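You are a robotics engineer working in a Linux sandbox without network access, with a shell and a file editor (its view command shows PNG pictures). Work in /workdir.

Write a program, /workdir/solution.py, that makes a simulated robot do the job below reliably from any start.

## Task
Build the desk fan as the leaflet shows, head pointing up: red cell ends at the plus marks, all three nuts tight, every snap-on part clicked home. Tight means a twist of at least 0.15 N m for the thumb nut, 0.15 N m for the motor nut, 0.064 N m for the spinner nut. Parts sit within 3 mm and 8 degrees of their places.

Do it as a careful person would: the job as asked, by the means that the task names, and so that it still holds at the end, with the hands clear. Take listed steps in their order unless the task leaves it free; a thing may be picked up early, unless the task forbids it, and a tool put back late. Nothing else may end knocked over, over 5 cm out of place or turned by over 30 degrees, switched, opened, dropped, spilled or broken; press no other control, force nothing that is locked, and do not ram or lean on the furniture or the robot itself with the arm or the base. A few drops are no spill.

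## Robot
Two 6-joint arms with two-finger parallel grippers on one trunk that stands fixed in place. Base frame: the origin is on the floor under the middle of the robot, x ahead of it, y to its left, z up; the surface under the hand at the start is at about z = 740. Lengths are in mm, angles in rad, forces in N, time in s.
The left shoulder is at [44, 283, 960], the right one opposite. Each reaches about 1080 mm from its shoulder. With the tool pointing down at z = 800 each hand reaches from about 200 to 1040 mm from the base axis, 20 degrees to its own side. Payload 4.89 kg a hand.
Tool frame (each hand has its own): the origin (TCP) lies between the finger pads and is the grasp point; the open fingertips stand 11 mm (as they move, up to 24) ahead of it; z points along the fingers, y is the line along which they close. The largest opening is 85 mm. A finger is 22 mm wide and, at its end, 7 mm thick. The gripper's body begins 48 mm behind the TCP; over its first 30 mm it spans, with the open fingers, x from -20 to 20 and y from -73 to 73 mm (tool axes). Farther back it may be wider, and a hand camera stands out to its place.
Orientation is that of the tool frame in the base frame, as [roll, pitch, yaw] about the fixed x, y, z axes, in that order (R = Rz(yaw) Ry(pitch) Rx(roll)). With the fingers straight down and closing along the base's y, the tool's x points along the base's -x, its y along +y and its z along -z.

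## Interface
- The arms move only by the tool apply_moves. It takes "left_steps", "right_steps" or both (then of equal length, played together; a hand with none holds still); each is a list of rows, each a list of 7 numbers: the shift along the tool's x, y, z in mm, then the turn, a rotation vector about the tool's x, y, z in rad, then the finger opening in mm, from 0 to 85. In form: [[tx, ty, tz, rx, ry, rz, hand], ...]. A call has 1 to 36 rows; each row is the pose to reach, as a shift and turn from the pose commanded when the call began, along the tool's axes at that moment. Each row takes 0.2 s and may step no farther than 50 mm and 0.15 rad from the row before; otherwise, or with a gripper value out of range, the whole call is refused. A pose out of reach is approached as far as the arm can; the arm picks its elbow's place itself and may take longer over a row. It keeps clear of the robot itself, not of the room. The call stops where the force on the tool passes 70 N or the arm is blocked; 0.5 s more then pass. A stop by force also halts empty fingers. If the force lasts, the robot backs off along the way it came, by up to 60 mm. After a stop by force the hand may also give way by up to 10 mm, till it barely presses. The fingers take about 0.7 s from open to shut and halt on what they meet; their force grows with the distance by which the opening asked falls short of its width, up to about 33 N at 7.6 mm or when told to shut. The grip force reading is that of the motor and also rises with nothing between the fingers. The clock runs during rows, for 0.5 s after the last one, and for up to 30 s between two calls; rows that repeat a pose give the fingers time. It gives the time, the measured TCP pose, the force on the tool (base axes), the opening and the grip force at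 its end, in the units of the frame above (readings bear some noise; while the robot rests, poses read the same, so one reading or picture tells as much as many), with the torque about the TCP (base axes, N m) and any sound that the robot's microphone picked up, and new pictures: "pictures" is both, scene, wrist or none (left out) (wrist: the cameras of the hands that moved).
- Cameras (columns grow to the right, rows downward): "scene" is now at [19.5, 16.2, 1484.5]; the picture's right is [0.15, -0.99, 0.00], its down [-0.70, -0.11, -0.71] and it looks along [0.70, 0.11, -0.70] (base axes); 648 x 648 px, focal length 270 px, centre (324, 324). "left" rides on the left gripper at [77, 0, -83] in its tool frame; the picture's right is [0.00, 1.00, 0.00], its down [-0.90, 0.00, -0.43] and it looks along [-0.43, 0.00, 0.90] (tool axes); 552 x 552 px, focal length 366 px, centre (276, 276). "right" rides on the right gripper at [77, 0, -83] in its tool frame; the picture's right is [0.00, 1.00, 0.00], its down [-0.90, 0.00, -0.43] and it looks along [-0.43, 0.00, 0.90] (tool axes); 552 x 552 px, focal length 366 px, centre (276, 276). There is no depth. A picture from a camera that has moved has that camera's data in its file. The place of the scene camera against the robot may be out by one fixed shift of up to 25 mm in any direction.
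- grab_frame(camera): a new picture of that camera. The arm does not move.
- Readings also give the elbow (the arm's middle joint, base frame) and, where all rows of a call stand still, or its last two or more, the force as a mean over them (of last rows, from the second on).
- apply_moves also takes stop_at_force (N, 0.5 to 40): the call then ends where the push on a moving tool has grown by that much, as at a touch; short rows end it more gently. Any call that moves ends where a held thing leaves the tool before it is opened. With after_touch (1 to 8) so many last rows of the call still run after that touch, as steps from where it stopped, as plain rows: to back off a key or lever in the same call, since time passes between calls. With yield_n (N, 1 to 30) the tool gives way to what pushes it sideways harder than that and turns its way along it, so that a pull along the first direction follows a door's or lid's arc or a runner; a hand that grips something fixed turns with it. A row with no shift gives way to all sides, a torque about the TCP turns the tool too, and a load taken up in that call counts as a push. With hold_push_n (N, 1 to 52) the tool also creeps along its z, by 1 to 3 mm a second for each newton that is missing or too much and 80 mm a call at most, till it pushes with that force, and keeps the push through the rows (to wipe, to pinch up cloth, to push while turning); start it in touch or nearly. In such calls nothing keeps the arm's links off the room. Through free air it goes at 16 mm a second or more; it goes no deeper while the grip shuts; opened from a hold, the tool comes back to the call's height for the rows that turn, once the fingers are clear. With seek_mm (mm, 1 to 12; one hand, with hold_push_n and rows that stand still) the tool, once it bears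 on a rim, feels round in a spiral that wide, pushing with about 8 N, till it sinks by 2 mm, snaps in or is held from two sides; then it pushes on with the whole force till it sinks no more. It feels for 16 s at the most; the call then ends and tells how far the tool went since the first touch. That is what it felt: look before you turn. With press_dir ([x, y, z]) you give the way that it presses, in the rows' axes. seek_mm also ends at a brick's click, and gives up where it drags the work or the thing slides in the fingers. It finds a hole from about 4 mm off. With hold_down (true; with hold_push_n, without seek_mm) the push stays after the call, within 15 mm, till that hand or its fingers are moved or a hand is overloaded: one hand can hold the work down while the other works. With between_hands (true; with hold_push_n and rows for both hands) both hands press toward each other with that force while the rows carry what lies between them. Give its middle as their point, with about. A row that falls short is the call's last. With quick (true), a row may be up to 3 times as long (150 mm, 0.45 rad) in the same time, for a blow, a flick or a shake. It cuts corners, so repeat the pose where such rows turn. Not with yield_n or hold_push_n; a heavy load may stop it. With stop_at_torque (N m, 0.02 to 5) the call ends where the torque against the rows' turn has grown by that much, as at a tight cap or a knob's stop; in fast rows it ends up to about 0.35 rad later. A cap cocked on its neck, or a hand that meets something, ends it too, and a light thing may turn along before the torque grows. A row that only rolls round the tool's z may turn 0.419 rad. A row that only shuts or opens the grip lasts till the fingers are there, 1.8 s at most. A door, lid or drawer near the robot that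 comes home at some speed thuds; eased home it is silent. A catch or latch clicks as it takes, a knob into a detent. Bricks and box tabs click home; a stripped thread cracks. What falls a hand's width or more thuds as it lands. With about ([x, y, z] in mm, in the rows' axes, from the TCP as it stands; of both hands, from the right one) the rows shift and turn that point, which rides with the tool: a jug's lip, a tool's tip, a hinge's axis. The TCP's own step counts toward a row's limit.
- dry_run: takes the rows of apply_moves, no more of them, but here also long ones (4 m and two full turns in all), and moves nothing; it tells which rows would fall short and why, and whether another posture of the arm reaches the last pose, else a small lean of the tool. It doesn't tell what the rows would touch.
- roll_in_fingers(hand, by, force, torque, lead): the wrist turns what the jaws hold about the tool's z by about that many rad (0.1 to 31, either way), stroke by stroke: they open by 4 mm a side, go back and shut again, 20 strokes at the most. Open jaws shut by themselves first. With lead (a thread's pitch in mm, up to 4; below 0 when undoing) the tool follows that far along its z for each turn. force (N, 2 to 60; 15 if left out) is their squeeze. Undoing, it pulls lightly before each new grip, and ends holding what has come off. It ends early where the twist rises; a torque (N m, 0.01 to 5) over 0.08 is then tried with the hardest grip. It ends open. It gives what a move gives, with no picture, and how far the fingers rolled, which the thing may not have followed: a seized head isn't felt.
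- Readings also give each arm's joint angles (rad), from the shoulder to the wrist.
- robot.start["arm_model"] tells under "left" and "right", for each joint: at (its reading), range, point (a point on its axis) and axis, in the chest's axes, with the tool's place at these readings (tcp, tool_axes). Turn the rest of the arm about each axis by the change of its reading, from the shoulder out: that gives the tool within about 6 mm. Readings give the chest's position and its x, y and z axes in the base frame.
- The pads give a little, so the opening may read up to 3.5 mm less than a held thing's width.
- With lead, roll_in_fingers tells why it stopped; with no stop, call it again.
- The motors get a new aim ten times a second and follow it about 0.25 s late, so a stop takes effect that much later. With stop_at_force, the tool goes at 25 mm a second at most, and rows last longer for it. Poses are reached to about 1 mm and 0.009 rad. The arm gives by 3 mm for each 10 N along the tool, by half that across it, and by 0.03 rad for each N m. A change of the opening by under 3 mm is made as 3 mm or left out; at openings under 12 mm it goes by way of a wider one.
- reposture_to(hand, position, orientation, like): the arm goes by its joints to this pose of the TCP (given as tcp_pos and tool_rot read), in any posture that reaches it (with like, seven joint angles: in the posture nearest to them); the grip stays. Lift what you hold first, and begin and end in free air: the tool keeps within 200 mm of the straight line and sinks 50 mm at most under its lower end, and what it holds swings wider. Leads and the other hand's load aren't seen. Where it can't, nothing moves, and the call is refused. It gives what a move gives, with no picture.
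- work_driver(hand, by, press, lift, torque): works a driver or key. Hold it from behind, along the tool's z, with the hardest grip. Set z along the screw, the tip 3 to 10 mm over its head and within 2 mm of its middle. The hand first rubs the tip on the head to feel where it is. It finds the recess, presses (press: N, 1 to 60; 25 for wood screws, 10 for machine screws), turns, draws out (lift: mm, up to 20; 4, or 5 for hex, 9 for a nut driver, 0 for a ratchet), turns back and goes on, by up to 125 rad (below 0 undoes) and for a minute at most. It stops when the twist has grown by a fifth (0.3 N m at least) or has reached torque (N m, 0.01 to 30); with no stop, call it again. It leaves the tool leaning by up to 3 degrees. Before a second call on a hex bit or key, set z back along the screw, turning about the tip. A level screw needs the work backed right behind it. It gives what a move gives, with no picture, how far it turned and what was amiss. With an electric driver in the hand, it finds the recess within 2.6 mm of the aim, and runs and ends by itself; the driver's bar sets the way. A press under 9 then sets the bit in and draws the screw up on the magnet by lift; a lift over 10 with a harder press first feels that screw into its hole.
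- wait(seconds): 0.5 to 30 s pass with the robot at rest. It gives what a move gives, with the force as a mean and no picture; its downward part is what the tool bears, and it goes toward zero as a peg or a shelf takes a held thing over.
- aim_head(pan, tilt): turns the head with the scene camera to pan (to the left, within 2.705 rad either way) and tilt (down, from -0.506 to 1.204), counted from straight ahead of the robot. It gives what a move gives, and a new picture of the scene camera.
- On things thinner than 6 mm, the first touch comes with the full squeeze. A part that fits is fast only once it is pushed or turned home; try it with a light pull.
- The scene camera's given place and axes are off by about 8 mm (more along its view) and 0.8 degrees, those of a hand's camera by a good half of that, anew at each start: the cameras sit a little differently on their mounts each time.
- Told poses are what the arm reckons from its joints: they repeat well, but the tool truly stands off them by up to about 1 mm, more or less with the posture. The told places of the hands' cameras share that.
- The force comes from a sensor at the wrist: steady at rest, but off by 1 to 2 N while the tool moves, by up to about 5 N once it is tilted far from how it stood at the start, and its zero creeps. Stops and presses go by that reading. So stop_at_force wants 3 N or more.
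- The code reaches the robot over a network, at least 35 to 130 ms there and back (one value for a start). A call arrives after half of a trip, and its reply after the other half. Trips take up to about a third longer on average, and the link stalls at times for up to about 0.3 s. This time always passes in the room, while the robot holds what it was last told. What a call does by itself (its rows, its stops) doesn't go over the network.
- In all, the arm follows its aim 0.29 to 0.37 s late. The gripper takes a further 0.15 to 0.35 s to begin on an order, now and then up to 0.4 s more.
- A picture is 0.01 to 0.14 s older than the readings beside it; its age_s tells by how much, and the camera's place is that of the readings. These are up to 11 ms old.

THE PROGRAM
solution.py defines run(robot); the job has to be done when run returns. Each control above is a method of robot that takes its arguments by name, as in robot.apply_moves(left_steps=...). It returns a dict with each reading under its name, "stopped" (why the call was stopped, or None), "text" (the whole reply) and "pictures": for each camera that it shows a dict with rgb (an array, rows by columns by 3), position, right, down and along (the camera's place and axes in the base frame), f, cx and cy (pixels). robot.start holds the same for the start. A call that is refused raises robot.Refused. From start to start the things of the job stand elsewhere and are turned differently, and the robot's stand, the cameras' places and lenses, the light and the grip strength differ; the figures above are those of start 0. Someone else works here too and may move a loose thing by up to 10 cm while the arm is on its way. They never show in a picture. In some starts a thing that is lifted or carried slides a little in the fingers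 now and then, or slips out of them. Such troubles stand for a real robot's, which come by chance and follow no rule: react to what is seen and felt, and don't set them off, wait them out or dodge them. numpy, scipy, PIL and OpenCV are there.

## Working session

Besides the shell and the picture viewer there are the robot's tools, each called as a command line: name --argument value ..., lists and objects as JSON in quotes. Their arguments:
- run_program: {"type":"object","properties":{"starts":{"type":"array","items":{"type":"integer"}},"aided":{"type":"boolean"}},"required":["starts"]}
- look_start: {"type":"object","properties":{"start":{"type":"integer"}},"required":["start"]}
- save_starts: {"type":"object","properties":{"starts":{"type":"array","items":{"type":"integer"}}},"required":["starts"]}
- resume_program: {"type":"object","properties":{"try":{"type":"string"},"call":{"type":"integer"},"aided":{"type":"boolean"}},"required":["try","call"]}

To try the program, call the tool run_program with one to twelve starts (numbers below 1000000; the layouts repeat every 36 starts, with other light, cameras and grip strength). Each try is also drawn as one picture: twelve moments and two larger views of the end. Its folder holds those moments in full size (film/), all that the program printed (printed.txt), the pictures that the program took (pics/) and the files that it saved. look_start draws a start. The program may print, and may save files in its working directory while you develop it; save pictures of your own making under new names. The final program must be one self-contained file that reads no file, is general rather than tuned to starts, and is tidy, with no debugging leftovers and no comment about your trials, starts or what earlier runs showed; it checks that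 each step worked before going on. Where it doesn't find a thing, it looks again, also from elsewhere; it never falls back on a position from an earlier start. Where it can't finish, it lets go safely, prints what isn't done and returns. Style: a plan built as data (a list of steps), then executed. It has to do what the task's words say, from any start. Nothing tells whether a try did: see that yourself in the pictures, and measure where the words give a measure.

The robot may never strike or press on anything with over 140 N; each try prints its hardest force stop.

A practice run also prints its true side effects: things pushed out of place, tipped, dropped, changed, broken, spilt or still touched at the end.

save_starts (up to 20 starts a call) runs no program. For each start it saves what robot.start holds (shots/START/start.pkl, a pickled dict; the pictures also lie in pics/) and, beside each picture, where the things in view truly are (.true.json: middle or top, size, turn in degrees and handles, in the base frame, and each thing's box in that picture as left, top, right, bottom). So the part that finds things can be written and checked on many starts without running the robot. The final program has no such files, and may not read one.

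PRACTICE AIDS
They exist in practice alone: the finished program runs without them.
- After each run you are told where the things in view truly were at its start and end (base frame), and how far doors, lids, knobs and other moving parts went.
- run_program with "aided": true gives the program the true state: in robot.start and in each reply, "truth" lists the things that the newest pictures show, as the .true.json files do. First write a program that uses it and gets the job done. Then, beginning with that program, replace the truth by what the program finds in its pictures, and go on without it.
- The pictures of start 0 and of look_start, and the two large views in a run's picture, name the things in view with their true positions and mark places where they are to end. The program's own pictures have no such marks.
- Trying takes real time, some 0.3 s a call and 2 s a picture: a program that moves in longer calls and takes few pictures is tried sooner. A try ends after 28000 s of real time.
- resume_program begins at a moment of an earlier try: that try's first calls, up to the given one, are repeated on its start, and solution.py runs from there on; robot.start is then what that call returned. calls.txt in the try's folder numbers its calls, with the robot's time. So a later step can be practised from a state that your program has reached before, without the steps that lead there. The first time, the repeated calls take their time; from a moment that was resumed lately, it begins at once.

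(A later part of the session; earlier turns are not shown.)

```bash
cd /workdir && cat src/a_geom.py src/b_shapes.py
```

```text
"""Builds the desk fan of the leaflet with two arms, by model-based vision and touch."""
import copy
import math
from collections import Counter
from contextlib import contextmanager
from dataclasses import dataclass
from functools import cached_property, lru_cache, reduce
from itertools import chain, islice, product

import cv2
import numpy as np
from scipy import ndimage
from scipy.spatial import cKDTree
from scipy.spatial.transform import Rotation

TABLE_Z = 740.0
HANDS = ("left", "right")
UP = np.array([0.0, 0.0, 1.0])
TURN = 2 * math.pi


# --------------------------------------------------------------------------- frames

def frame(position=(0, 0, 0), rotation=None):
    """A 4 x 4 pose."""
    pose = np.eye(4)
    pose[:3, 3] = position
    if rotation is not None:
        pose[:3, :3] = rotation
    return pose


def rot(vector):
    return cv2.Rodrigues(np.asarray(vector, float))[0]


def rotvec(matrix):
    return Rotation.from_matrix(matrix[:3, :3]).as_rotvec()


def upright(x=0.0, y=0.0, z=0.0, yaw=0.0):
    return frame((x, y, z), rot((0, 0, yaw)))


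def turned(x=0.0, y=0.0, z=0.0):
    return frame(rotation=rot((x, y, z)))


def inv(pose):
    return frame(-pose[:3, :3].T @ pose[:3, 3], pose[:3, :3].T)


def apply(pose, points):
    return np.asarray(points, float) @ pose[:3, :3].T + pose[:3, 3]


def shifted(pose, by):
    """The pose moved along the axes of the frame that it is given in."""
    return frame(pose[:3, 3] + by, pose[:3, :3])


def nudged(pose, step):
    """The pose moved and turned about its own origin, along the outer frame's axes."""
    return frame(pose[:3, 3] + step[:3], rot(step[3:]) @ pose[:3, :3])


def raised(pose, by):
    return shifted(pose, by * UP)


def levelled(pose):
    return upright(*pose[:3, 3], yaw_of(pose))


def yaw_of(pose):
    return math.atan2(pose[1, 0], pose[0, 0])


def tilt_of(pose):
    return math.acos(np.clip(pose[2, 2], -1, 1))


def wrap(angle, period=TURN):
    return (angle + period / 2) % period - period / 2


def unit(vector):
    return np.asarray(vector, float) / np.linalg.norm(vector)


def cross(a, b):
    return np.array([a[1] * b[2] - a[2] * b[1], a[2] * b[0] - a[0] * b[2], a[0] * b[1] - a[1] * b[0]])


def gap(a, b):
    """Distance and angle between two poses."""
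    return np.linalg.norm(a[:3, 3] - b[:3, 3]), np.linalg.norm(rotvec(inv(a) @ b))


# --------------------------------------------------------------------------- shapes

class Shape:
    """A thing's sharp edges and round outlines, for fitting, and its solids, for hiding and clearance."""

    def __init__(self, laid=None):
        self.laid = np.eye(4) if laid is None else laid
        self.unlaid = inv(self.laid)
        self.points, self.tangents = np.zeros((0, 3)), np.zeros((0, 3))
        self.outlines = np.zeros((0, 4))
        self.tubes, self.boxes = np.zeros((0, 6)), np.zeros((0, 6))

    def edge(self, points, tangents):
        self.points = np.vstack([self.points, points])
        self.tangents = np.vstack([self.tangents, tangents])
        return self

    def circle(self, r, z, x=0.0, y=0.0, n=48, span=(0.0, TURN)):
        a = span[0] + (np.arange(n) + 0.5) / n * (span[1] - span[0])
        return self.edge(np.c_[x + r * np.cos(a), y + r * np.sin(a), np.full(n, z)],
                         np.c_[-np.sin(a), np.cos(a), np.zeros(n)])

    def line(self, a, b, n=8):
        a, b = np.array(a, float), np.array(b, float)
        t = (np.arange(n)[:, None] + 1.0) / (n + 1)
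        return self.edge(a + t * (b - a), np.tile(unit(b - a), (n, 1)))

    def rect(self, x0, x1, y0, y1, z, nx=8, ny=8):
        for y in (y0, y1):
            self.line((x0, y, z), (x1, y, z), nx)
        for x in (x0, x1):
            self.line((x, y0, z), (x, y1, z), ny)
        return self

    def outline(self, r, z0, z1, x=0.0, y=0.0, n=6):
        """The two sides of an upright cylinder, which depend on where it is seen from."""
        z = z0 + (np.arange(n) + 1.0) / (n + 1) * (z1 - z0)
        self.outlines = np.vstack([self.outlines, np.c_[np.full(n, x), np.full(n, y), z, np.full(n, r)]])
        return self

    def tube(self, r_in, r_out, z0, z1, x=0.0, y=0.0):
        self.tubes = np.vstack([self.tubes, [x, y, r_in, r_out, z0, z1]])
        return self

    def box(self, x0, x1, y0, y1, z0, z1):
        self.boxes = np.vstack([self.boxes, [min(x0, x1), min(y0, y1), z0, max(x0, x1), max(y0, y1), z1]])
        return self

    @cached_property
    def telling(self):
        """The shape without the edges that look the same at every turn."""
        shape = copy.copy(self)
        if np.allclose(self.laid, np.eye(4)):
            keep = (np.abs((self.points * self.tangents)[:, :2].sum(1)) > 1e-6) | (np.abs(self.tangents[:, 2]) > 0.5)
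            shape.points, shape.tangents = self.points[keep], self.tangents[keep]
            shape.outlines = self.outlines[self.outlines[:, :2].any(1)]
        return shape

    @cached_property
    def cloud(self):
        """Points all over the solids' faces and the edges."""
        step, points = max(4.5, np.abs(self.boxes).max(initial=0) / 25), [self.points]

        def along(a, b):
            return np.linspace(a, b, math.ceil((b - a) / step) + 1)

        for box in self.boxes:
            grid = np.stack(np.meshgrid(*map(along, box[:3], box[3:])), -1).reshape(-1, 3)
            points.append(grid[(grid[:, :2] == box[:2]).any(1) | (grid == box[3:]).any(1)])
        for x, y, r_in, r_out, z0, z1 in self.tubes:
            for r in along(r_in, r_out):
                a = np.linspace(0, TURN, math.ceil(TURN * r / step) + 5)[1:]
                points += [np.c_[x + r * np.cos(a), y + r * np.sin(a), np.full(len(a), z)]
                           for z in (along(z0, z1) if r == r_out else (z1,))]
        return apply(self.laid, np.vstack(points))

    @cached_property
    def extent(self):
        return self.cloud.min(0), self.cloud.max(0)

    def edges(self, eye):
        """Edge points and their directions as seen from the eye (all in the thing's own frame)."""
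        eye = apply(self.unlaid, eye)
        points, tangents = [self.points], [self.tangents]
        if len(self.outlines):
            centre, r = self.outlines[:, :3], self.outlines[:, 3]
            towards = eye[:2] - centre[:, :2]
            heading = np.arctan2(towards[:, 1], towards[:, 0])
            spread = np.arccos(np.clip(r / np.maximum(np.hypot(*towards.T), 1e-6), 0, 1))
            for a in (heading + spread, heading - spread):
                points.append(centre + np.c_[r * np.cos(a), r * np.sin(a), 0 * a])
                tangents.append(np.tile(UP, (len(a), 1)))
        return apply(self.laid, np.vstack(points)), np.vstack(tangents) @ self.laid[:3, :3].T

    def hides(self, points, eye, grow):
        """Which points the solids, grown by so much, hide from the eye."""
        points = apply(self.unlaid, points)
        ray = apply(self.unlaid, eye) - points
        ray[np.abs(ray) < 1e-9] = 1e-9
        hidden = np.zeros(len(points), bool)
        if len(self.boxes):
            a = (self.boxes[:, None, :3] - grow - points) / ray
            b = (self.boxes[:, None, 3:] + grow - points) / ray
            enter, leave = np.minimum(a, b).max(2), np.maximum(a, b).min(2)
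            hidden |= (np.maximum(enter, 0) < np.minimum(leave, 1)).any(0)
        if len(self.tubes):
            x, y, r_in, r_out, z0, z1 = self.tubes.T[:, :, None]
            px, py = points[:, 0] - x, points[:, 1] - y
            flat = ray[:, 0] ** 2 + ray[:, 1] ** 2
            nearest = -(px * ray[:, 0] + py * ray[:, 1]) / flat
            miss = px ** 2 + py ** 2 - nearest ** 2 * flat
            outer = np.sqrt(np.maximum((r_out + grow) ** 2 - miss, 0) / flat)
            bore = np.where(r_in > 0, np.maximum(r_in - grow, 0), 0)
            inner = np.sqrt(np.maximum(bore ** 2 - miss, 0) / flat)
            a, b = (z0 - grow - points[:, 2]) / ray[:, 2], (z1 + grow - points[:, 2]) / ray[:, 2]
            enter = np.maximum(np.maximum(np.minimum(a, b), nearest - outer), 0)
            leave = np.minimum(np.minimum(np.maximum(a, b), nearest + outer), 1)
            hidden |= ((enter < leave) & ((enter < nearest - inner) | (leave > nearest + inner))).any(0)
        return hidden

    def distance(self, points):
        """How far each point is from the solids; negative inside."""
        points = apply(self.unlaid, points)
        best = np.full(len(points), np.inf)
        if len(self.boxes):
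            q = np.maximum(self.boxes[:, None, :3] - points, points - self.boxes[:, None, 3:])
            best = np.minimum(best, (np.linalg.norm(np.maximum(q, 0), axis=2) + np.minimum(q.max(2), 0)).min(0))
        if len(self.tubes):
            x, y, r_in, r_out, z0, z1 = self.tubes.T[:, :, None]
            r = np.hypot(points[:, 0] - x, points[:, 1] - y)
            a = np.maximum(np.where(r_in > 0, r_in - r, -np.inf), r - r_out)
            b = np.maximum(z0 - points[:, 2], points[:, 2] - z1)
            outside = np.hypot(np.maximum(a, 0), np.maximum(b, 0))
            best = np.minimum(best, (outside + np.minimum(np.maximum(a, b), 0)).min(0))
        return best


class Group:
    """Shapes at fixed poses, which are fitted as one."""

    def __init__(self, members):
        self.members = list(members)

    @property
    def telling(self):
        return Group((shape if math.hypot(*pose[:2, 3]) > 5 else shape.telling, pose) for shape, pose in self.members)

    def edges(self, eye):
        parts = [(pose, *shape.edges(apply(inv(pose), eye))) for shape, pose in self.members]
        return (np.vstack([apply(pose, points) for pose, points, _ in parts]),
                np.vstack([tangents @ pose[:3, :3].T for pose, _, tangents in parts]))

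    def hides(self, points, eye, grow):
        hidden = np.zeros(len(points), bool)
        for shape, pose in self.members:
            hidden[~hidden] = shape.hides(apply(inv(pose), points[~hidden]), apply(inv(pose), eye), grow)
        return hidden

# Each part's frame stands in the middle of its underside, z up. In the base's frame the ballast
# lies towards +y and the knob towards -y.

SIDES = (1, -1)


def base_shape():
    s = Shape().tube(67, 70, 0, 29.6).tube(0, 70, 0, 6).tube(0, 9.7, 0, 47.1).tube(0, 4, 0, 65)
    s.circle(70, 29.6, n=90).circle(68.1, 29.6, n=90).circle(70, 2.2, n=60)
    s.outline(9.65, 8, 47).outline(3.95, 47, 62).circle(9.65, 47.1, n=24)
    s.circle(18.9, 13.7, 0, 42, 36).circle(16.7, 12.2, 0, 42, 24).tube(16.6, 18.85, 0, 13.5, 0, 42)
    s.rect(-22.6, 22.6, -57.65, -28.35, 15.8).rect(-21.4, 21.4, -56.45, -29.55, 15.8, 4, 4)
    for g in SIDES:
        s.rect(g * 37 - 11.75, g * 37 + 11.75, -35.3, 35.3, 13, 5, 14)
        s.rect(g * 37 - 10.45, g * 37 + 10.45, -34.05, 34.05, 13, 3, 7)
        s.box(g * 25.3, g * 26.8, -35.3, 35.3, 0, 12.7).box(g * 47.2, g * 48.7, -35.3, 35.3, 0, 12.7)
        for a in SIDES:
            for b in SIDES:
                s.line((g * 37 + a * 1.1, 24 + b, 6), (g * 37 + a * 1.1, 24 + 6 * b, 6), 3)
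                s.line((g * 37 + b, 24 + a * 1.1, 6), (g * 37 + 6 * b, 24 + a * 1.1, 6), 3)
    return s


def ballast_shape():
    s = Shape().tube(0, 16, 0, 19).tube(0, 15, 0, 20)
    return s.circle(15, 20).circle(16, 19).outline(16, 0, 19).circle(16, 0.8, n=24)


def cell_shape():
    """It lies along x, the red end towards +x."""
    s = Shape(frame((0, 0, 9), rot((0, math.pi / 2, 0)))).tube(0, 9.1, -32.3, 32.3)
    return s.circle(8.9, -32.2, n=24).circle(8.9, 32.2, n=24).circle(9.1, 23.3, n=24).outline(9.15, -32, 32, n=16)


def board_shape():
    s = Shape().box(-20, 20, -12, 12, 0, 1.4).tube(0, 7.5, 0, 11.3).tube(0, 3, 0, 31).box(-18, -12, -2, 8, 0, 6.5)
    s.rect(-20.1, 20.1, -12.05, 12.05, 1.3, 12, 8).rect(-18, -12, -2, 8, 6.5, 3, 4)
    return s.circle(7.5, 11.3, n=24).outline(7.5, 2, 11, n=4).outline(2.95, 13, 30, n=8).circle(2.2, 31, n=10)


def deck_shape():
    s = Shape().tube(10.7, 69.5, 4, 7).tube(64, 66.5, 0, 4).tube(10.7, 21.9, 4, 16)
    s.circle(69.5, 7, n=90).circle(10.67, 16).circle(21.9, 16).circle(5.36, 7, 0, -43, n=24)
    for g in SIDES:
        s.box(-12, 12, g * 15.5, g * 18.5, 16, 20.5)
    return s


def knob_shape():
    """Its mark points towards -y."""
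    s = Shape().tube(0, 12, 0, 12.6).tube(0, 11, 0, 13.7)
    s.circle(11.05, 13.7, n=32).circle(12, 12.6, n=32).circle(12, 0.2, n=32).outline(12, 0, 9)
    return s.rect(-1.3, 1.3, -11, -1, 13.7, 1, 8)


def yoke_shape():
    s = Shape().box(-94, 94, -14.8, 14.8, 0, 7.4).circle(4.8, 7.4, n=20)
    for g in SIDES:
        s.line((-78, g * 14.8, 7.4), (78, g * 14.8, 7.4), 24).box(g * 78, g * 94, -16.5, 16.5, 0, 71)
        s.line((g * 94, -10.5, 71), (g * 94, 10.5, 71), 6).line((g * 78, -10.5, 71), (g * 78, 10.5, 71), 6)
        for e in SIDES:
            s.box(g * 78, g * 94, e * 10.5, e * 17, 71, 80.3).box(g * 78, g * 94, e * 12, e * 17, 71, 81.8)
            s.box(g * 78, g * 94, e * 17, e * 20, 71, 79)
            s.line((g * 78, e * 12, 81.8), (g * 94, e * 12, 81.8), 5)
            s.line((g * 81, e * 17, 81.8), (g * 91, e * 17, 81.8), 4)
            for x in (78.1, 94):
                s.line((g * x, e * 16.5, 8), (g * x, e * 16.5, 67), 10)
                s.line((g * x, e * 12, 81.8), (g * x, e * 20, 81.8), 3)
    return s


def thumb_nut_shape():
    s = Shape().tube(4.3, 14.7, 5.5, 16.1).tube(4.3, 8.8, 0, 5.5)
    return s.circle(14.7, 16.1).circle(4.33, 16.1, n=20).circle(14.7, 5.5).outline(14.8, 5.5, 16)


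def lug(s, side, bottom, top):
    s.box(-9, 9, side * 74, side * 91, bottom, top).circle(3.42, top, 0, side * 83.15, n=16)
    s.line((-9, side * 91.1, top), (9, side * 91.1, top), 6)
    for e in SIDES:
        s.line((e * 9, side * 75, top), (e * 9, side * 91, top), 6)


def motor_guard_shape():
    s = Shape().tube(72.2, 75.1, 32.4, 58).tube(17, 19.8, 0, 24.2).tube(0, 27, 0, 3)
    s.circle(75.15, 58, n=90).circle(72.2, 32.4, n=60).circle(19.85, 24.2, n=32).circle(17.75, 24.2, n=32)
    s.circle(27, 3.1, n=32)
    for r0, r1, z0, z1 in ((27, 42, 0, 7), (42, 55, 6, 15), (55, 66, 14, 24), (66, 73, 23, 32)):
        s.tube(r0, r1, z0, z1)
    for g in SIDES:
        lug(s, g, 50, 58)
        s.box(g * 74, g * 93.3, -10.1, 10.1, 37.5, 48.2).line((g * 93.3, -10, 48.2), (g * 93.3, 10, 48.2), 6)
        for e in SIDES:
            s.line((g * 78, e * 10.1, 48.2), (g * 93, e * 10.1, 48.2), 5)
    return s


def cap_shape():
    s = Shape().box(-7.5, 7.5, -20.2, 20.2, 9, 15.7)
    s.rect(-7.75, 7.75, -20.4, 20.4, 15.9, 5, 14).rect(-7.75, 7.75, -20.4, 20.4, 8.8, 5, 14)
    for g in SIDES:
        s.box(-4.6, 4.6, g * 17.5, g * 20.6, 0, 9).line((-4.6, g * 20.6, 0), (4.6, g * 20.6, 0), 4)
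        for e in SIDES:
            s.line((e * 4.6, g * 20.6, 0), (e * 4.6, g * 20.6, 8), 3)
    return s


def motor_shape():
    """Its flats face along y."""
    half, x = math.asin(12 / 16), math.sqrt(16 ** 2 - 12 ** 2)
    s = Shape().box(-x, x, -12, 12, 0, 29.8).box(-13.8, 13.8, -8, 8, 0, 29.8).box(-15.5, 15.5, -4, 4, 0, 29.8)
    s.tube(0, 5, 0, 33.6).tube(0, 3, 0, 67.8).circle(5, 33.6, n=16).outline(3, 37, 66, n=12).circle(2.2, 67.8, n=10)
    for z in (29.8, 4.7):
        for g in SIDES:
            middle = 0 if g > 0 else math.pi
            s.circle(16, z, n=10, span=(middle - half, middle + half)).line((-x, g * 12.05, z), (x, g * 12.05, z))
    return s


def motor_nut_shape():
    s = Shape().tube(9, 24.1, 14.3, 16.8).tube(20.5, 24.3, 0, 14.3)
    return s.circle(24.1, 16.8).circle(9.05, 16.8, n=32).circle(24.45, 0).outline(24.5, 0, 14)


BLADE = np.array([(15.6, -6.9, 1.9), (33.7, -16.2, 1.9), (47.3, -18.6, 1.9), (59.3, -11.3, 1.9), (65.1, 2.6, 3.8),
                  (65.3, 15.1, 6.7), (61.8, 25.7, 9.2), (55.8, 33.7, 11.3), (47.3, 37.4, 13.5), (39.3, 32.1, 13.4),
                  (31.1, 20.6, 13.4), (21.4, 11.0, 13.4), (15.4, 7.2, 13.4)])


def rotor_shape():
    s = Shape().tube(3.4, 14, 0, 21.6).tube(14, 66, 0, 1.9).circle(14, 21.6, n=32).circle(3.45, 21.6, n=16)
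    for k in range(5):
        corners = BLADE @ rot((0, 0, k * TURN / 5)).T
        for a, b in zip(corners, corners[1:]):
            s.line(a, b, 2)
    return s


def spinner_nut_shape():
    s = Shape().tube(0, 12.6, 0, 11.8).tube(0, 9, 0, 14.8).tube(0, 4, 0, 16.5)
    return s.circle(12.7, 11.8, n=40).circle(12.7, 0, n=40).outline(12.8, 0, 12)


def domed_guard_shape():
    s = Shape().tube(72, 75.1, 4.1, 15.7).tube(69.5, 71.7, 0, 4.1).tube(15.4, 18.4, 29, 37.3).tube(0, 22, 26, 29.1)
    s.circle(75.1, 15.7, n=90).circle(75.1, 4.1, n=90).circle(22, 29.1, n=32)
    s.circle(18.43, 37.3, n=32).circle(15.4, 37.3, n=32).circle(15.4, 29.3, n=32)
    for r0, r1, z0, z1 in ((22, 45, 24, 28), (45, 60, 19, 24), (60, 70, 14, 18)):
        s.tube(r0, r1, z0, z1)
    for g in SIDES:
        lug(s, g, 4.1, 7.9)
    return s


def pin_shape():
    s = Shape().tube(0, 6.5, 11.5, 21.6).tube(0, 2.75, 0, 11.5)
    return s.circle(6.47, 21.6, n=24).circle(6.47, 11.5, n=24).outline(6.47, 11.5, 21.6).outline(2.75, 1, 11)


def plug_shape():
    s = Shape().tube(0, 19.1, 8.5, 15.2).tube(0, 17.6, 8.5, 16.8).tube(0, 15, 0, 8.5)
    s.circle(11.1, 16.8, n=32).circle(17.6, 16.8).circle(19.1, 15.2).circle(19.1, 8.55)
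    return s.outline(19.1, 8.5, 15.2, n=3).circle(14.9, 0.5)


def tray_shape():
    s = Shape().box(-51.5, 51.5, -41.3, 41.3, 0, 8).rect(-51.5, 51.5, -41.3, 41.3, 8, 20, 16)
    s.rect(-51.5, 51.5, -41.3, 41.3, 0, 10, 8)
    for x in (-34, 4.5):
        s.rect(x - 10, x + 10, -34, 34, 12, 3, 10)
        for g in SIDES:
            s.box(x + g * 9.8, x + g * 11.5, -35, 35, 0, 12)
    for g in SIDES:
        s.tube(3.2, 6.6, 0, 21, 38.3, g * 22).circle(6.6, 21, 38.3, g * 22, 12).circle(3.2, 21, 38.3, g * 22, 12)
    return s


def leaflet_shape():
    """Its frame lies in the middle of its lower edge; it leans back towards +x."""
    return Shape(turned(y=math.pi / 6)).box(0, 200, -215, 215, 0, 310).line((0, -215, 0), (0, 215, 0), 60)


def tip_of(opening):
    """How far the fingertips stand ahead of the TCP."""
    return math.sqrt(57.49 ** 2 - (opening / 2 - 5.5) ** 2) - 33.0


def finger_shape(opening):
    """The gripper in the tool frame, as its own camera sees it."""
    tip, s = tip_of(opening), Shape().box(-25, 25, -45, 45, -140, -48)
    for g in SIDES:
        inner, outer = g * (opening / 2 + 0.1), g * (opening / 2 + 6.75)
        s.box(-11, 11, inner, outer, tip - 37.3, tip - 2).box(-9, 9, inner, outer, tip - 3, tip)
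        s.box(-7, 7, inner, outer + g * 6, tip - 45, tip - 5)
        s.box(-19, 19, inner + g * 1.5, outer + g * 8, tip - 80, tip - 39)
        s.box(-14, 14, outer, outer + g * 26, tip - 90, tip - 44)
    return s


@lru_cache(maxsize=None)
def hand_shapes(opening):
    """The finger pads, and the rest of the gripper with its camera, in the tool frame."""
    tip, half, pads, body = tip_of(opening), opening / 2, Shape(), Shape()
    body.box(-20, 20, -24, 24, -70, -48).box(-20, 20, -42, 42, -100, -62).box(-56, 100, -25, 25, -121, -81)
    body.tube(0, 42, -170, -85)
    root, knee = (half + 7.5, tip - 46), (half + 25.5, tip - 51)
    links = ((19.5, root, (13, -82), 4), (14, root, knee, 3), (14, knee, (min(55 + half / 3, 66), -63 - half / 1.8), 4))
    for g in SIDES:
        for x, short in ((5.5, 0), (9, 1.3), (11, 4)):
            pads.box(-x, x, g * half, g * (half + 6.75), tip - 37.3, tip - short)
        body.box(-7, 7, g * (half + 6), g * (half + 13), tip - 45, tip - 5)
        for x, a, b, n in links:
            for y, z in np.linspace(a, b, n):
                body.box(-x, x, g * (y - 6), g * (y + 6), z - 6, z + 6)
    return pads, body


def pad_shape(opening):
    """The edges of the finger pads that stand out in the hand's picture."""
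    tip, s = tip_of(opening), Shape()
    for g in SIDES:
        inner, outer = g * (opening / 2 + 0.1), g * (opening / 2 + 6.75)
        s.line((-11, inner, tip - 37), (-11, inner, tip - 5), 12).line((-6, inner, tip), (6, inner, tip), 6)
        s.line((10.4, inner, tip - 2.4), (10.4, outer, tip - 2.4), 5)
        s.line((11, inner + g * 1.4, tip - 37.3), (11, outer, tip - 37.3), 4)
        s.line((11, outer, tip - 37), (11, outer, tip - 5), 12)
    return s
```

```bash
cd /workdir && cat src/e_kinds.py src/f_find.py
```

```text
# --------------------------------------------------------------------------- the things of the job

LEANS = (0, 0.17, -0.17, 0.35, -0.35, 0.52, -0.52, 0.68, -0.68)
ANY_YAW = tuple(np.arange(24) * TURN / 24)
FLATS, CROSS = (0, math.pi), (math.pi / 2, -math.pi / 2)


@dataclass
class Grip:
    """A way to hold a thing, in its own frame."""
    width: float                    # of what the fingers close on
    tips: float                     # height of the fingertips
    yaws: tuple = ANY_YAW           # the tool's turn about the thing's z
    offsets: tuple = (0,)           # of the pads' middle, across the line along which they close
    fitting: bool = True            # False: good only for moving the thing on the table

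    def pose(self, yaw, offset, lean):
        """The tool's pose. It leans about the line along which the fingers close."""
        corner = 6.5 * abs(math.sin(lean)) - 4.5 * (1 - math.cos(lean))
        return (turned(z=yaw) @ frame((offset, 0, self.tips + corner + 4 * math.cos(lean))) @ turned(y=-lean) @ DOWN
                @ frame((0, 0, 4 - tip_of(self.width))))


@dataclass(eq=False)
class Kind:
    name: str
    shape: Shape
    colour: str                     # of its upper faces
    period: float                   # the turn after which it looks the same; 0 if it is round
    grips: tuple = ()
    marks: tuple = ()               # telling points with their colours
    count: int = 1
    rests: tuple = (0.0,)           # heights over the table at which it may lie

    @cached_property
    def bounds(self):
        """Radius and height."""
        points = self.shape.edges(np.array([1e3, 0, 0]))[0]
        return np.hypot(points[:, 0], points[:, 1]).max(), points[:, 2].max()

    @property
    def radius(self):
        return self.bounds[0]

    @property
    def height(self):
        return self.bounds[1]

    def turns(self, step):
        """Turns about z that cover all its looks and move its rim by about this many mm each."""
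        return np.linspace(0, self.period, max(1, math.ceil(self.period * self.radius / step)), endpoint=False)

    def leeway(self, shift, height, tilt):
        return [shift, shift, height, tilt, tilt, 0.2 if self.period else 0]

    @cached_property
    def probes(self):
        """Groups of points with the colour that each should show: on the thing, around it and its marks."""
        if not self.colour:
            return [[mark for mark in self.marks if (mark[1] == "table") == around] for around in (False, True)]
        step = max(1.5, self.radius / 22)
        axis, levels = ladder(self.radius + 8, step), np.arange(0.5, self.height + 1, 2.0)
        grid = np.stack(np.meshgrid(axis, axis, levels, indexing="ij"), -1)
        solid = np.array([self.shape.distance(row.reshape(-1, 3)) < 0.6 for row in grid]).reshape(grid.shape[:3])
        tops, foot = (solid * (levels + 1)).max(2), solid.any(2)
        inside = ndimage.distance_transform_edt(foot) * step > 2
        away, nearest = ndimage.distance_transform_edt(~ndimage.binary_fill_holes(foot), return_indices=True)
        outside, tops, groups = np.abs(away * step - 5.5) < 0.7 * step, tops[tuple(nearest)], []
        for where, colour, count in ((inside, self.colour, 36), (outside, "table", 24)):
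            cells = np.random.default_rng(0).permutation(np.argwhere(where))[:count]
            groups.append([((axis[i], axis[j], tops[i, j]), colour) for i, j in cells])
        return groups + ([list(self.marks)] if self.marks else [])


def ring(r, z, colour, n=8):
    return tuple(((r * math.cos(a), r * math.sin(a), z), colour) for a in np.arange(n) * TURN / n)


LEAFLET_MARKS = (tuple(((5, y, 8), "bright") for y in range(-204, 205, 24))
                 + tuple(((-7, y, 0), "table") for y in range(-200, 201, 40))
                 + tuple(((x, y, 0), "table") for x in range(4, 60, 8) for y in (-224, 224)))

LEAFLET = Kind("leaflet", leaflet_shape(), None, TURN, marks=LEAFLET_MARKS)
TRAY = Kind("cell holder", tray_shape(), "laden", TURN)
BASE = Kind("base", base_shape(), "lilac", TURN, marks=(((37, 24, 6), "red"), ((-37, 24, 6), "red")))
BALLAST = Kind("ballast", ballast_shape(), "bright", 0, (Grip(32, 9),))
CELL = Kind("cell", cell_shape(), "green", TURN,
            (Grip(18.2, 7.2, FLATS, (-21, 21)), Grip(18.2, 4, FLATS, fitting=False), Grip(64.6, 6, CROSS, fitting=False)),
            marks=(((28, 0, 17), "red"),), count=2, rests=(0.0, 4.0, 8.0))
BOARD = Kind("speed board", board_shape(), None, TURN, (Grip(6, 12.5),),
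             marks=(((-15, 1, 6), "bright"), ((-15, 5, 6), "bright"), *ring(5.5, 11, "blue", 6), *ring(28, 0, "table")))
DECK = Kind("deck", deck_shape(), "lilac", TURN, (Grip(43.8, 7.7),), marks=(((0, -43, 6), "dim"),))
KNOB = Kind("speed knob", knob_shape(), "bright", TURN, (Grip(24, 3),))
YOKE = Kind("yoke", yoke_shape(), "violet", math.pi, (Grip(29.6, 0.8, FLATS, (26, -26)),))
THUMB_NUT = Kind("thumb nut", thumb_nut_shape(), "dark", 0, (Grip(29.6, 7),))
MOTOR_GUARD = Kind("motor guard", motor_guard_shape(), "mesh", math.pi, (Grip(39.6, 12),))
CAP = Kind("pivot cap", cap_shape(), "bright", math.pi,
           (Grip(41.2, 7.5, FLATS), Grip(15.5, 8, CROSS, fitting=False)), count=2)
MOTOR = Kind("motor", motor_shape(), "bright", math.pi, (Grip(6, 36),))
MOTOR_NUT = Kind("motor nut", motor_nut_shape(), "dark", 0, (Grip(49, 5),))
ROTOR = Kind("rotor", rotor_shape(), "violet", TURN / 5, (Grip(28, 15),))
SPINNER_NUT = Kind("spinner nut", spinner_nut_shape(), "bright", 0, (Grip(25.4, 4),))
DOMED_GUARD = Kind("domed guard", domed_guard_shape(), "mesh", math.pi, (Grip(36.8, 30),))
PIN = Kind("push pin", pin_shape(), "dark", 0, (Grip(13, 12.5, offsets=(0, 4.5, -4.5)),),
           count=2, rests=(0.0, 8.5))
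PLUG = Kind("hub plug", plug_shape(), None, 0, (Grip(38.2, 9),),
            marks=(*ring(6, 17, "gold"), *ring(14.5, 17, "violet"), *ring(25, 17, "table")))

KINDS = (LEAFLET, TRAY, BASE, DECK, YOKE, MOTOR_GUARD, DOMED_GUARD, ROTOR, CELL, MOTOR_NUT, PLUG, BOARD, MOTOR,
         BALLAST, THUMB_NUT, CAP, SPINNER_NUT, KNOB, PIN)


@dataclass(eq=False)
class Thing:
    kind: Kind
    pose: np.ndarray
    fitted: bool = False            # it is part of the fan by now
    fast: bool = False              # it is pushed or turned home
    lost: bool = False              # it fell, and lies somewhere near its pose

    @property
    def solid(self):
        return self.kind.shape, self.pose

    @property
    def position(self):
        return self.pose[:3, 3]

    def distance(self, points):
        return self.kind.shape.distance(apply(inv(self.pose), points))

    def excludes(self, kind, places):
        """At which of these places a thing of that kind has no room beside this one."""
        if self.kind is TRAY and kind is CELL:
            return np.zeros(len(places), bool)
        if self.kind in (LEAFLET, TRAY, YOKE, CELL, CAP, BOARD):
            return self.distance(places + 4 * UP) < 1
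        core = min(self.kind.radius, 0.6 * self.kind.radius + 10)
        return np.linalg.norm((places - self.position)[:, :2], axis=1) < core + 0.3 * kind.radius


# --------------------------------------------------------------------------- finding things on the table

class Chart:
    """The colours that some views show over a stretch of the table, as maps seen from above."""
    STEP = 2.5

    def __init__(self, views, low, high):
        self.views, self.low = views, np.array(low, float)
        self.size = tuple(int(n) for n in (np.array(high) - low) / self.STEP)
        self.layers, self.worths = {}, {}

    def warp(self, view, picture, level):
        plane = np.array([[self.STEP, 0, self.low[0]], [0, self.STEP, self.low[1]], [0, 0, TABLE_Z + level], [0, 0, 1]])
        lens = np.array([[view.f, 0, view.centre[0]], [0, view.f, view.centre[1]], [0, 0, 2]])
        return cv2.warpPerspective(picture, lens @ (inv(view.pose) @ plane)[:3], self.size,
                                   flags=cv2.INTER_LINEAR | cv2.WARP_INVERSE_MAP)

    def layer(self, colour, height):
        """Where this colour is at this height. Bare table needs to show in one view only."""
        level = 6 * round(height / 6)
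        if (colour, level) not in self.layers:
            if colour == "table":
                shares = (self.warp(v, v.colours[colour] * (v.worth > 0.1), level) for v in self.views)
                layer = reduce(np.maximum, shares)
            else:
                if level not in self.worths:
                    self.worths[level] = (sum(self.warp(v, v.worth, level) for v in self.views) + 0.02).astype("f2")
                layer = sum(self.warp(v, v.colours[colour] * v.worth, level) for v in self.views) / self.worths[level]
            self.layers[colour, level] = np.pad(layer.astype(np.uint8), 92)
        return self.layers[colour, level]

    @cached_property
    def bench(self):
        """The places that lie well within the table's edges."""
        labels, _ = ndimage.label(ndimage.binary_opening(self.layer("table", 0)[92:-92, 92:-92] > 128, iterations=3))
        mask = np.zeros(labels.shape, np.uint8)
        if labels.any():
            largest = (labels == np.bincount(labels[labels > 0]).argmax()).astype(np.uint8)
            cv2.fillConvexPoly(mask, cv2.convexHull(cv2.findNonZero(largest)), 1)
        return cv2.erode(mask, np.ones((9, 9), np.uint8))

    def likeness(self, kind):
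        """For each place, how well the kind's colours fit there (0 to 1), and the turn at which they do."""
        columns, rows = self.size
        best, turns = np.zeros((rows, columns), np.float32), np.zeros((rows, columns), np.float32)
        for yaw in kind.turns(7):
            score, turn = np.ones((rows, columns), np.float32), rot((0, 0, yaw))
            for floor, group in zip((0.0, 0.3, 0.4), kind.probes):
                total = np.zeros((rows, columns), np.uint16)
                for point, colour in group:
                    i, j = np.rint((turn @ point)[:2] / self.STEP).astype(int) + 92
                    total += self.layer(colour, point[2])[j:j + rows, i:i + columns]
                score *= np.float32(floor) + total * np.float32((1 - floor) / 255 / len(group))
            turns[score > best] = yaw
            np.maximum(best, score, out=best)
        return best * self.bench, turns

    def proposals(self, kind, taken):
        """Poses of the kind that are clear of the things taken, the likeliest first."""
        score, turns = self.likeness(kind)
        j, i = np.nonzero(score > 0.1)
        places = np.c_[self.low + self.STEP * np.c_[i, j], np.full(len(i), TABLE_Z)]
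        for thing in taken:
            score[j, i] *= ~thing.excludes(kind, places)
        floor = max(0.1, 0.25 * score.max())
        for _ in range(60):
            j, i = np.unravel_index(score.argmax(), score.shape)
            if score[j, i] < floor:
                return
            yield upright(*(self.low + self.STEP * np.array([i, j])), TABLE_Z, turns[j, i])
            cv2.circle(score, (int(i), int(j)), int(max(0.6 * kind.radius, 10) / self.STEP), 0, -1)


def clashes(thing, other):
    """Whether two things would take up the same room."""
    small, large = sorted((thing, other), key=lambda t: t.kind.radius)
    return bool(large.excludes(small.kind, small.position[None])[0])


def nearest_views(views, pose, kind, most=3):
    """The views that show the place best."""
    ring = apply(pose, [(x * kind.radius, y * kind.radius, 10) for x, y in ((0, 0), (1, 0), (-1, 0), (0, 1), (0, -1))])
    merits = [v.shows(ring).mean() ** 2 / np.linalg.norm(v.eye - ring[0]) ** 2 for v in views]
    return [views[k] for k in np.argsort(merits)[::-1][:most] if merits[k] > 0]


def colour_match(kind, pose, views, blockers):
    """How well the colours on the thing and of its marks agree with the views (0 to 1)."""
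    match = 1.0
    for floor, group in zip((0.0, 0.4), kind.probes[::2]):
        points, shares = apply(pose, [point for point, _ in group]), []
        for view in views:
            pixels = np.rint(view.project(points) / 2).astype(int)
            shares += [view.colours[colour][y, x] / 255
                       for (x, y), (_, colour), seen in zip(pixels, group, view.shows(points, blockers)) if seen]
        match *= floor + (1 - floor) * (np.mean(shares) if shares else 0.5)
    return match


def merit_of(kind, fit, views, blockers):
    return fit.share * min(1, fit.count / 25) * (0.25 + 0.75 * colour_match(kind, fit.pose, views, blockers))


def best_turn(kind, fit, views, blockers):
    """Tries the thing at all its turns, going by the edges that tell them apart."""
    pixel = min(np.linalg.norm(view.eye - fit.pose[:3, 3]) / view.f for view in views)
    yaws, near = kind.turns(1.2 * pixel), ladder(0.7, 0.7)
    poses = pose_grid(fit.pose, near, near, turns=about_z(yaws))
    scores = edge_scores(kind.shape.telling, poses, views, blockers, fit.pose).reshape(len(yaws), -1).max(1)
    peaks = np.flatnonzero(scores == ndimage.maximum_filter1d(scores, 9, mode="wrap"))
    starts = [*yaws[peaks[np.argsort(-scores[peaks])[:3]]], 0, kind.period / 2]
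    fits = [refine(kind.shape, fit.pose @ turned(z=yaw), views, kind.leeway(5, 0.5, 0.003), blockers, (3, 2, 1.5, 1.5))
            for yaw in starts]
    return max(fits, key=lambda f: merit_of(kind, f, views, blockers)
               * (0.5 + share_at(kind.shape.telling, f.pose, views, blockers)))


def sloping_cell(fit, views, blockers):
    """A cell may lie with one end on its holder."""
    slopes, near = [fit.pose[:3, 1] * a for a in ladder(0.24, 0.04)], ladder(3, 1)
    other = search(CELL.shape, pose_grid(fit.pose, near, near, ladder(4, 1), slopes), views, CELL.leeway(5, 4, 0.15),
                   blockers, 2)
    lying = upright(*apply(other.pose, (0, 0, 9)), yaw_of(other.pose)) @ turned(y=-math.asin(other.pose[2, 0]))
    other.pose = lying @ frame((0, 0, -9))
    return other if other.share > fit.share + 0.1 else fit


def settle(kind, pose, views, blockers, span):
    """Fits a thing that lies on the table within the span of this pose, at any turn; gives the fit and its merit."""
    pixel = min(np.linalg.norm(view.eye - pose[:3, 3]) / view.f for view in views)
    pose, leeway = upright(*pose[:2, 3], TABLE_Z, yaw_of(pose)), kind.leeway(5, 0.5, 0.003)
    wobble = ladder(8 / kind.radius, 2 * pixel / kind.radius) if kind.period else [0]
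    shifts = ladder(span, 1.6 * pixel)
    fits = [search(kind.shape, pose_grid(pose @ turned(z=flip), shifts, shifts, [rest], about_z(wobble)), views,
                   leeway, blockers, 2) for rest, flip in product(kind.rests, FLATS[:1 + (kind is TRAY)])]
    fit = max(fits, key=lambda f: f.share - 0.1 * (f.pose[2, 3] > TABLE_Z + 2.5))
    if kind.period and fit.share > 0.2:
        fit = best_turn(kind, fit, views, blockers)
    if kind is CELL and len(views) > 1:
        fit = sloping_cell(fit, views, blockers)
    return fit, merit_of(kind, fit, views, blockers)


def choose(offers, wanted, known):
    """The best offers that are wanted and clash with nothing, with their merits."""
    chosen = {}
    for merit, thing in sorted(offers, key=lambda offer: -offer[0]):
        missing = wanted.count(thing.kind) - sum(other.kind is thing.kind for other in chosen)
        if merit > 0.3 and missing and not any(clashes(thing, other) for other in [*known, *chosen]):
            chosen[thing] = merit
            thing.merit = merit; thing.rivals = [(round(m, 2), t.kind.name) for m, t in offers if t is not thing and (t.kind is thing.kind or gap(t.pose, thing.pose)[0] < 15) and m > .2]  # DEV
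    return chosen


def pins_on(tray, views):
    """Likely poses of a pin that stands on the holder, where its colour does not tell."""
    near, shifts = nearest_views(views, tray.pose, TRAY), ladder(56, 1.0)
    poses = pose_grid(tray.pose, shifts, shifts, [PIN.rests[1]])
    scores = edge_scores(PIN.shape, poses, near, seen_at=shifted(tray.pose, 9 * UP))
    for _ in range(3 if near else 0):
        best = poses[scores.argmax()]
        scores[np.linalg.norm(poses[:, :3, 3] - best[:3, 3], axis=1) < 9] = 0
        yield best


def find_things(chart, wanted, known):
    """Looks for things of the wanted kinds on the chart, large ones first; gives those found."""
    views, found = chart.views, [Thing(LEAFLET, pose) for pose in islice(chart.proposals(LEAFLET, []), LEAFLET in wanted)]
    wanted = [kind for kind in wanted if kind is not LEAFLET]
    for least, most in ((50, math.inf), (10, 50), (0, 10)):
        taken, offers, chosen = known + found, [], {}
        sources = {k: chart.proposals(k, taken) for k in dict.fromkeys(wanted) if least < k.radius <= most}
        if PIN in sources:
            sources[PIN] = chain(islice(sources[PIN], 6), *(pins_on(t, views) for t in taken if t.kind is TRAY),
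                                 sources[PIN])
        for attempt in range(4):
            sure = [thing for thing, merit in chosen.items() if merit > 0.55]
            for kind, source in sources.items():
                lacking = wanted.count(kind) - sum(thing.kind is kind for thing in sure)
                free = (pose for pose in source if not any(clashes(Thing(kind, pose), t) for t in sure))
                doubtful = [thing.pose for thing in chosen if thing.kind is kind and thing not in sure]
                for pose in [*islice(free, lacking and lacking + (1 if least == 50 else 2)), *doubtful * (attempt == 1)]:
                    near = nearest_views(views, pose, kind)
                    if near:
                        blockers = [t.solid for t in taken if gap(t.pose, pose)[0] < 150 + t.kind.radius]
                        fit, merit = settle(kind, pose, near, blockers, 6 + min(kind.radius, 90) / 20)
                        offers.append((merit, Thing(kind, fit.pose)))
            chosen = choose(offers, wanted, taken)
        found += chosen
    return found
```

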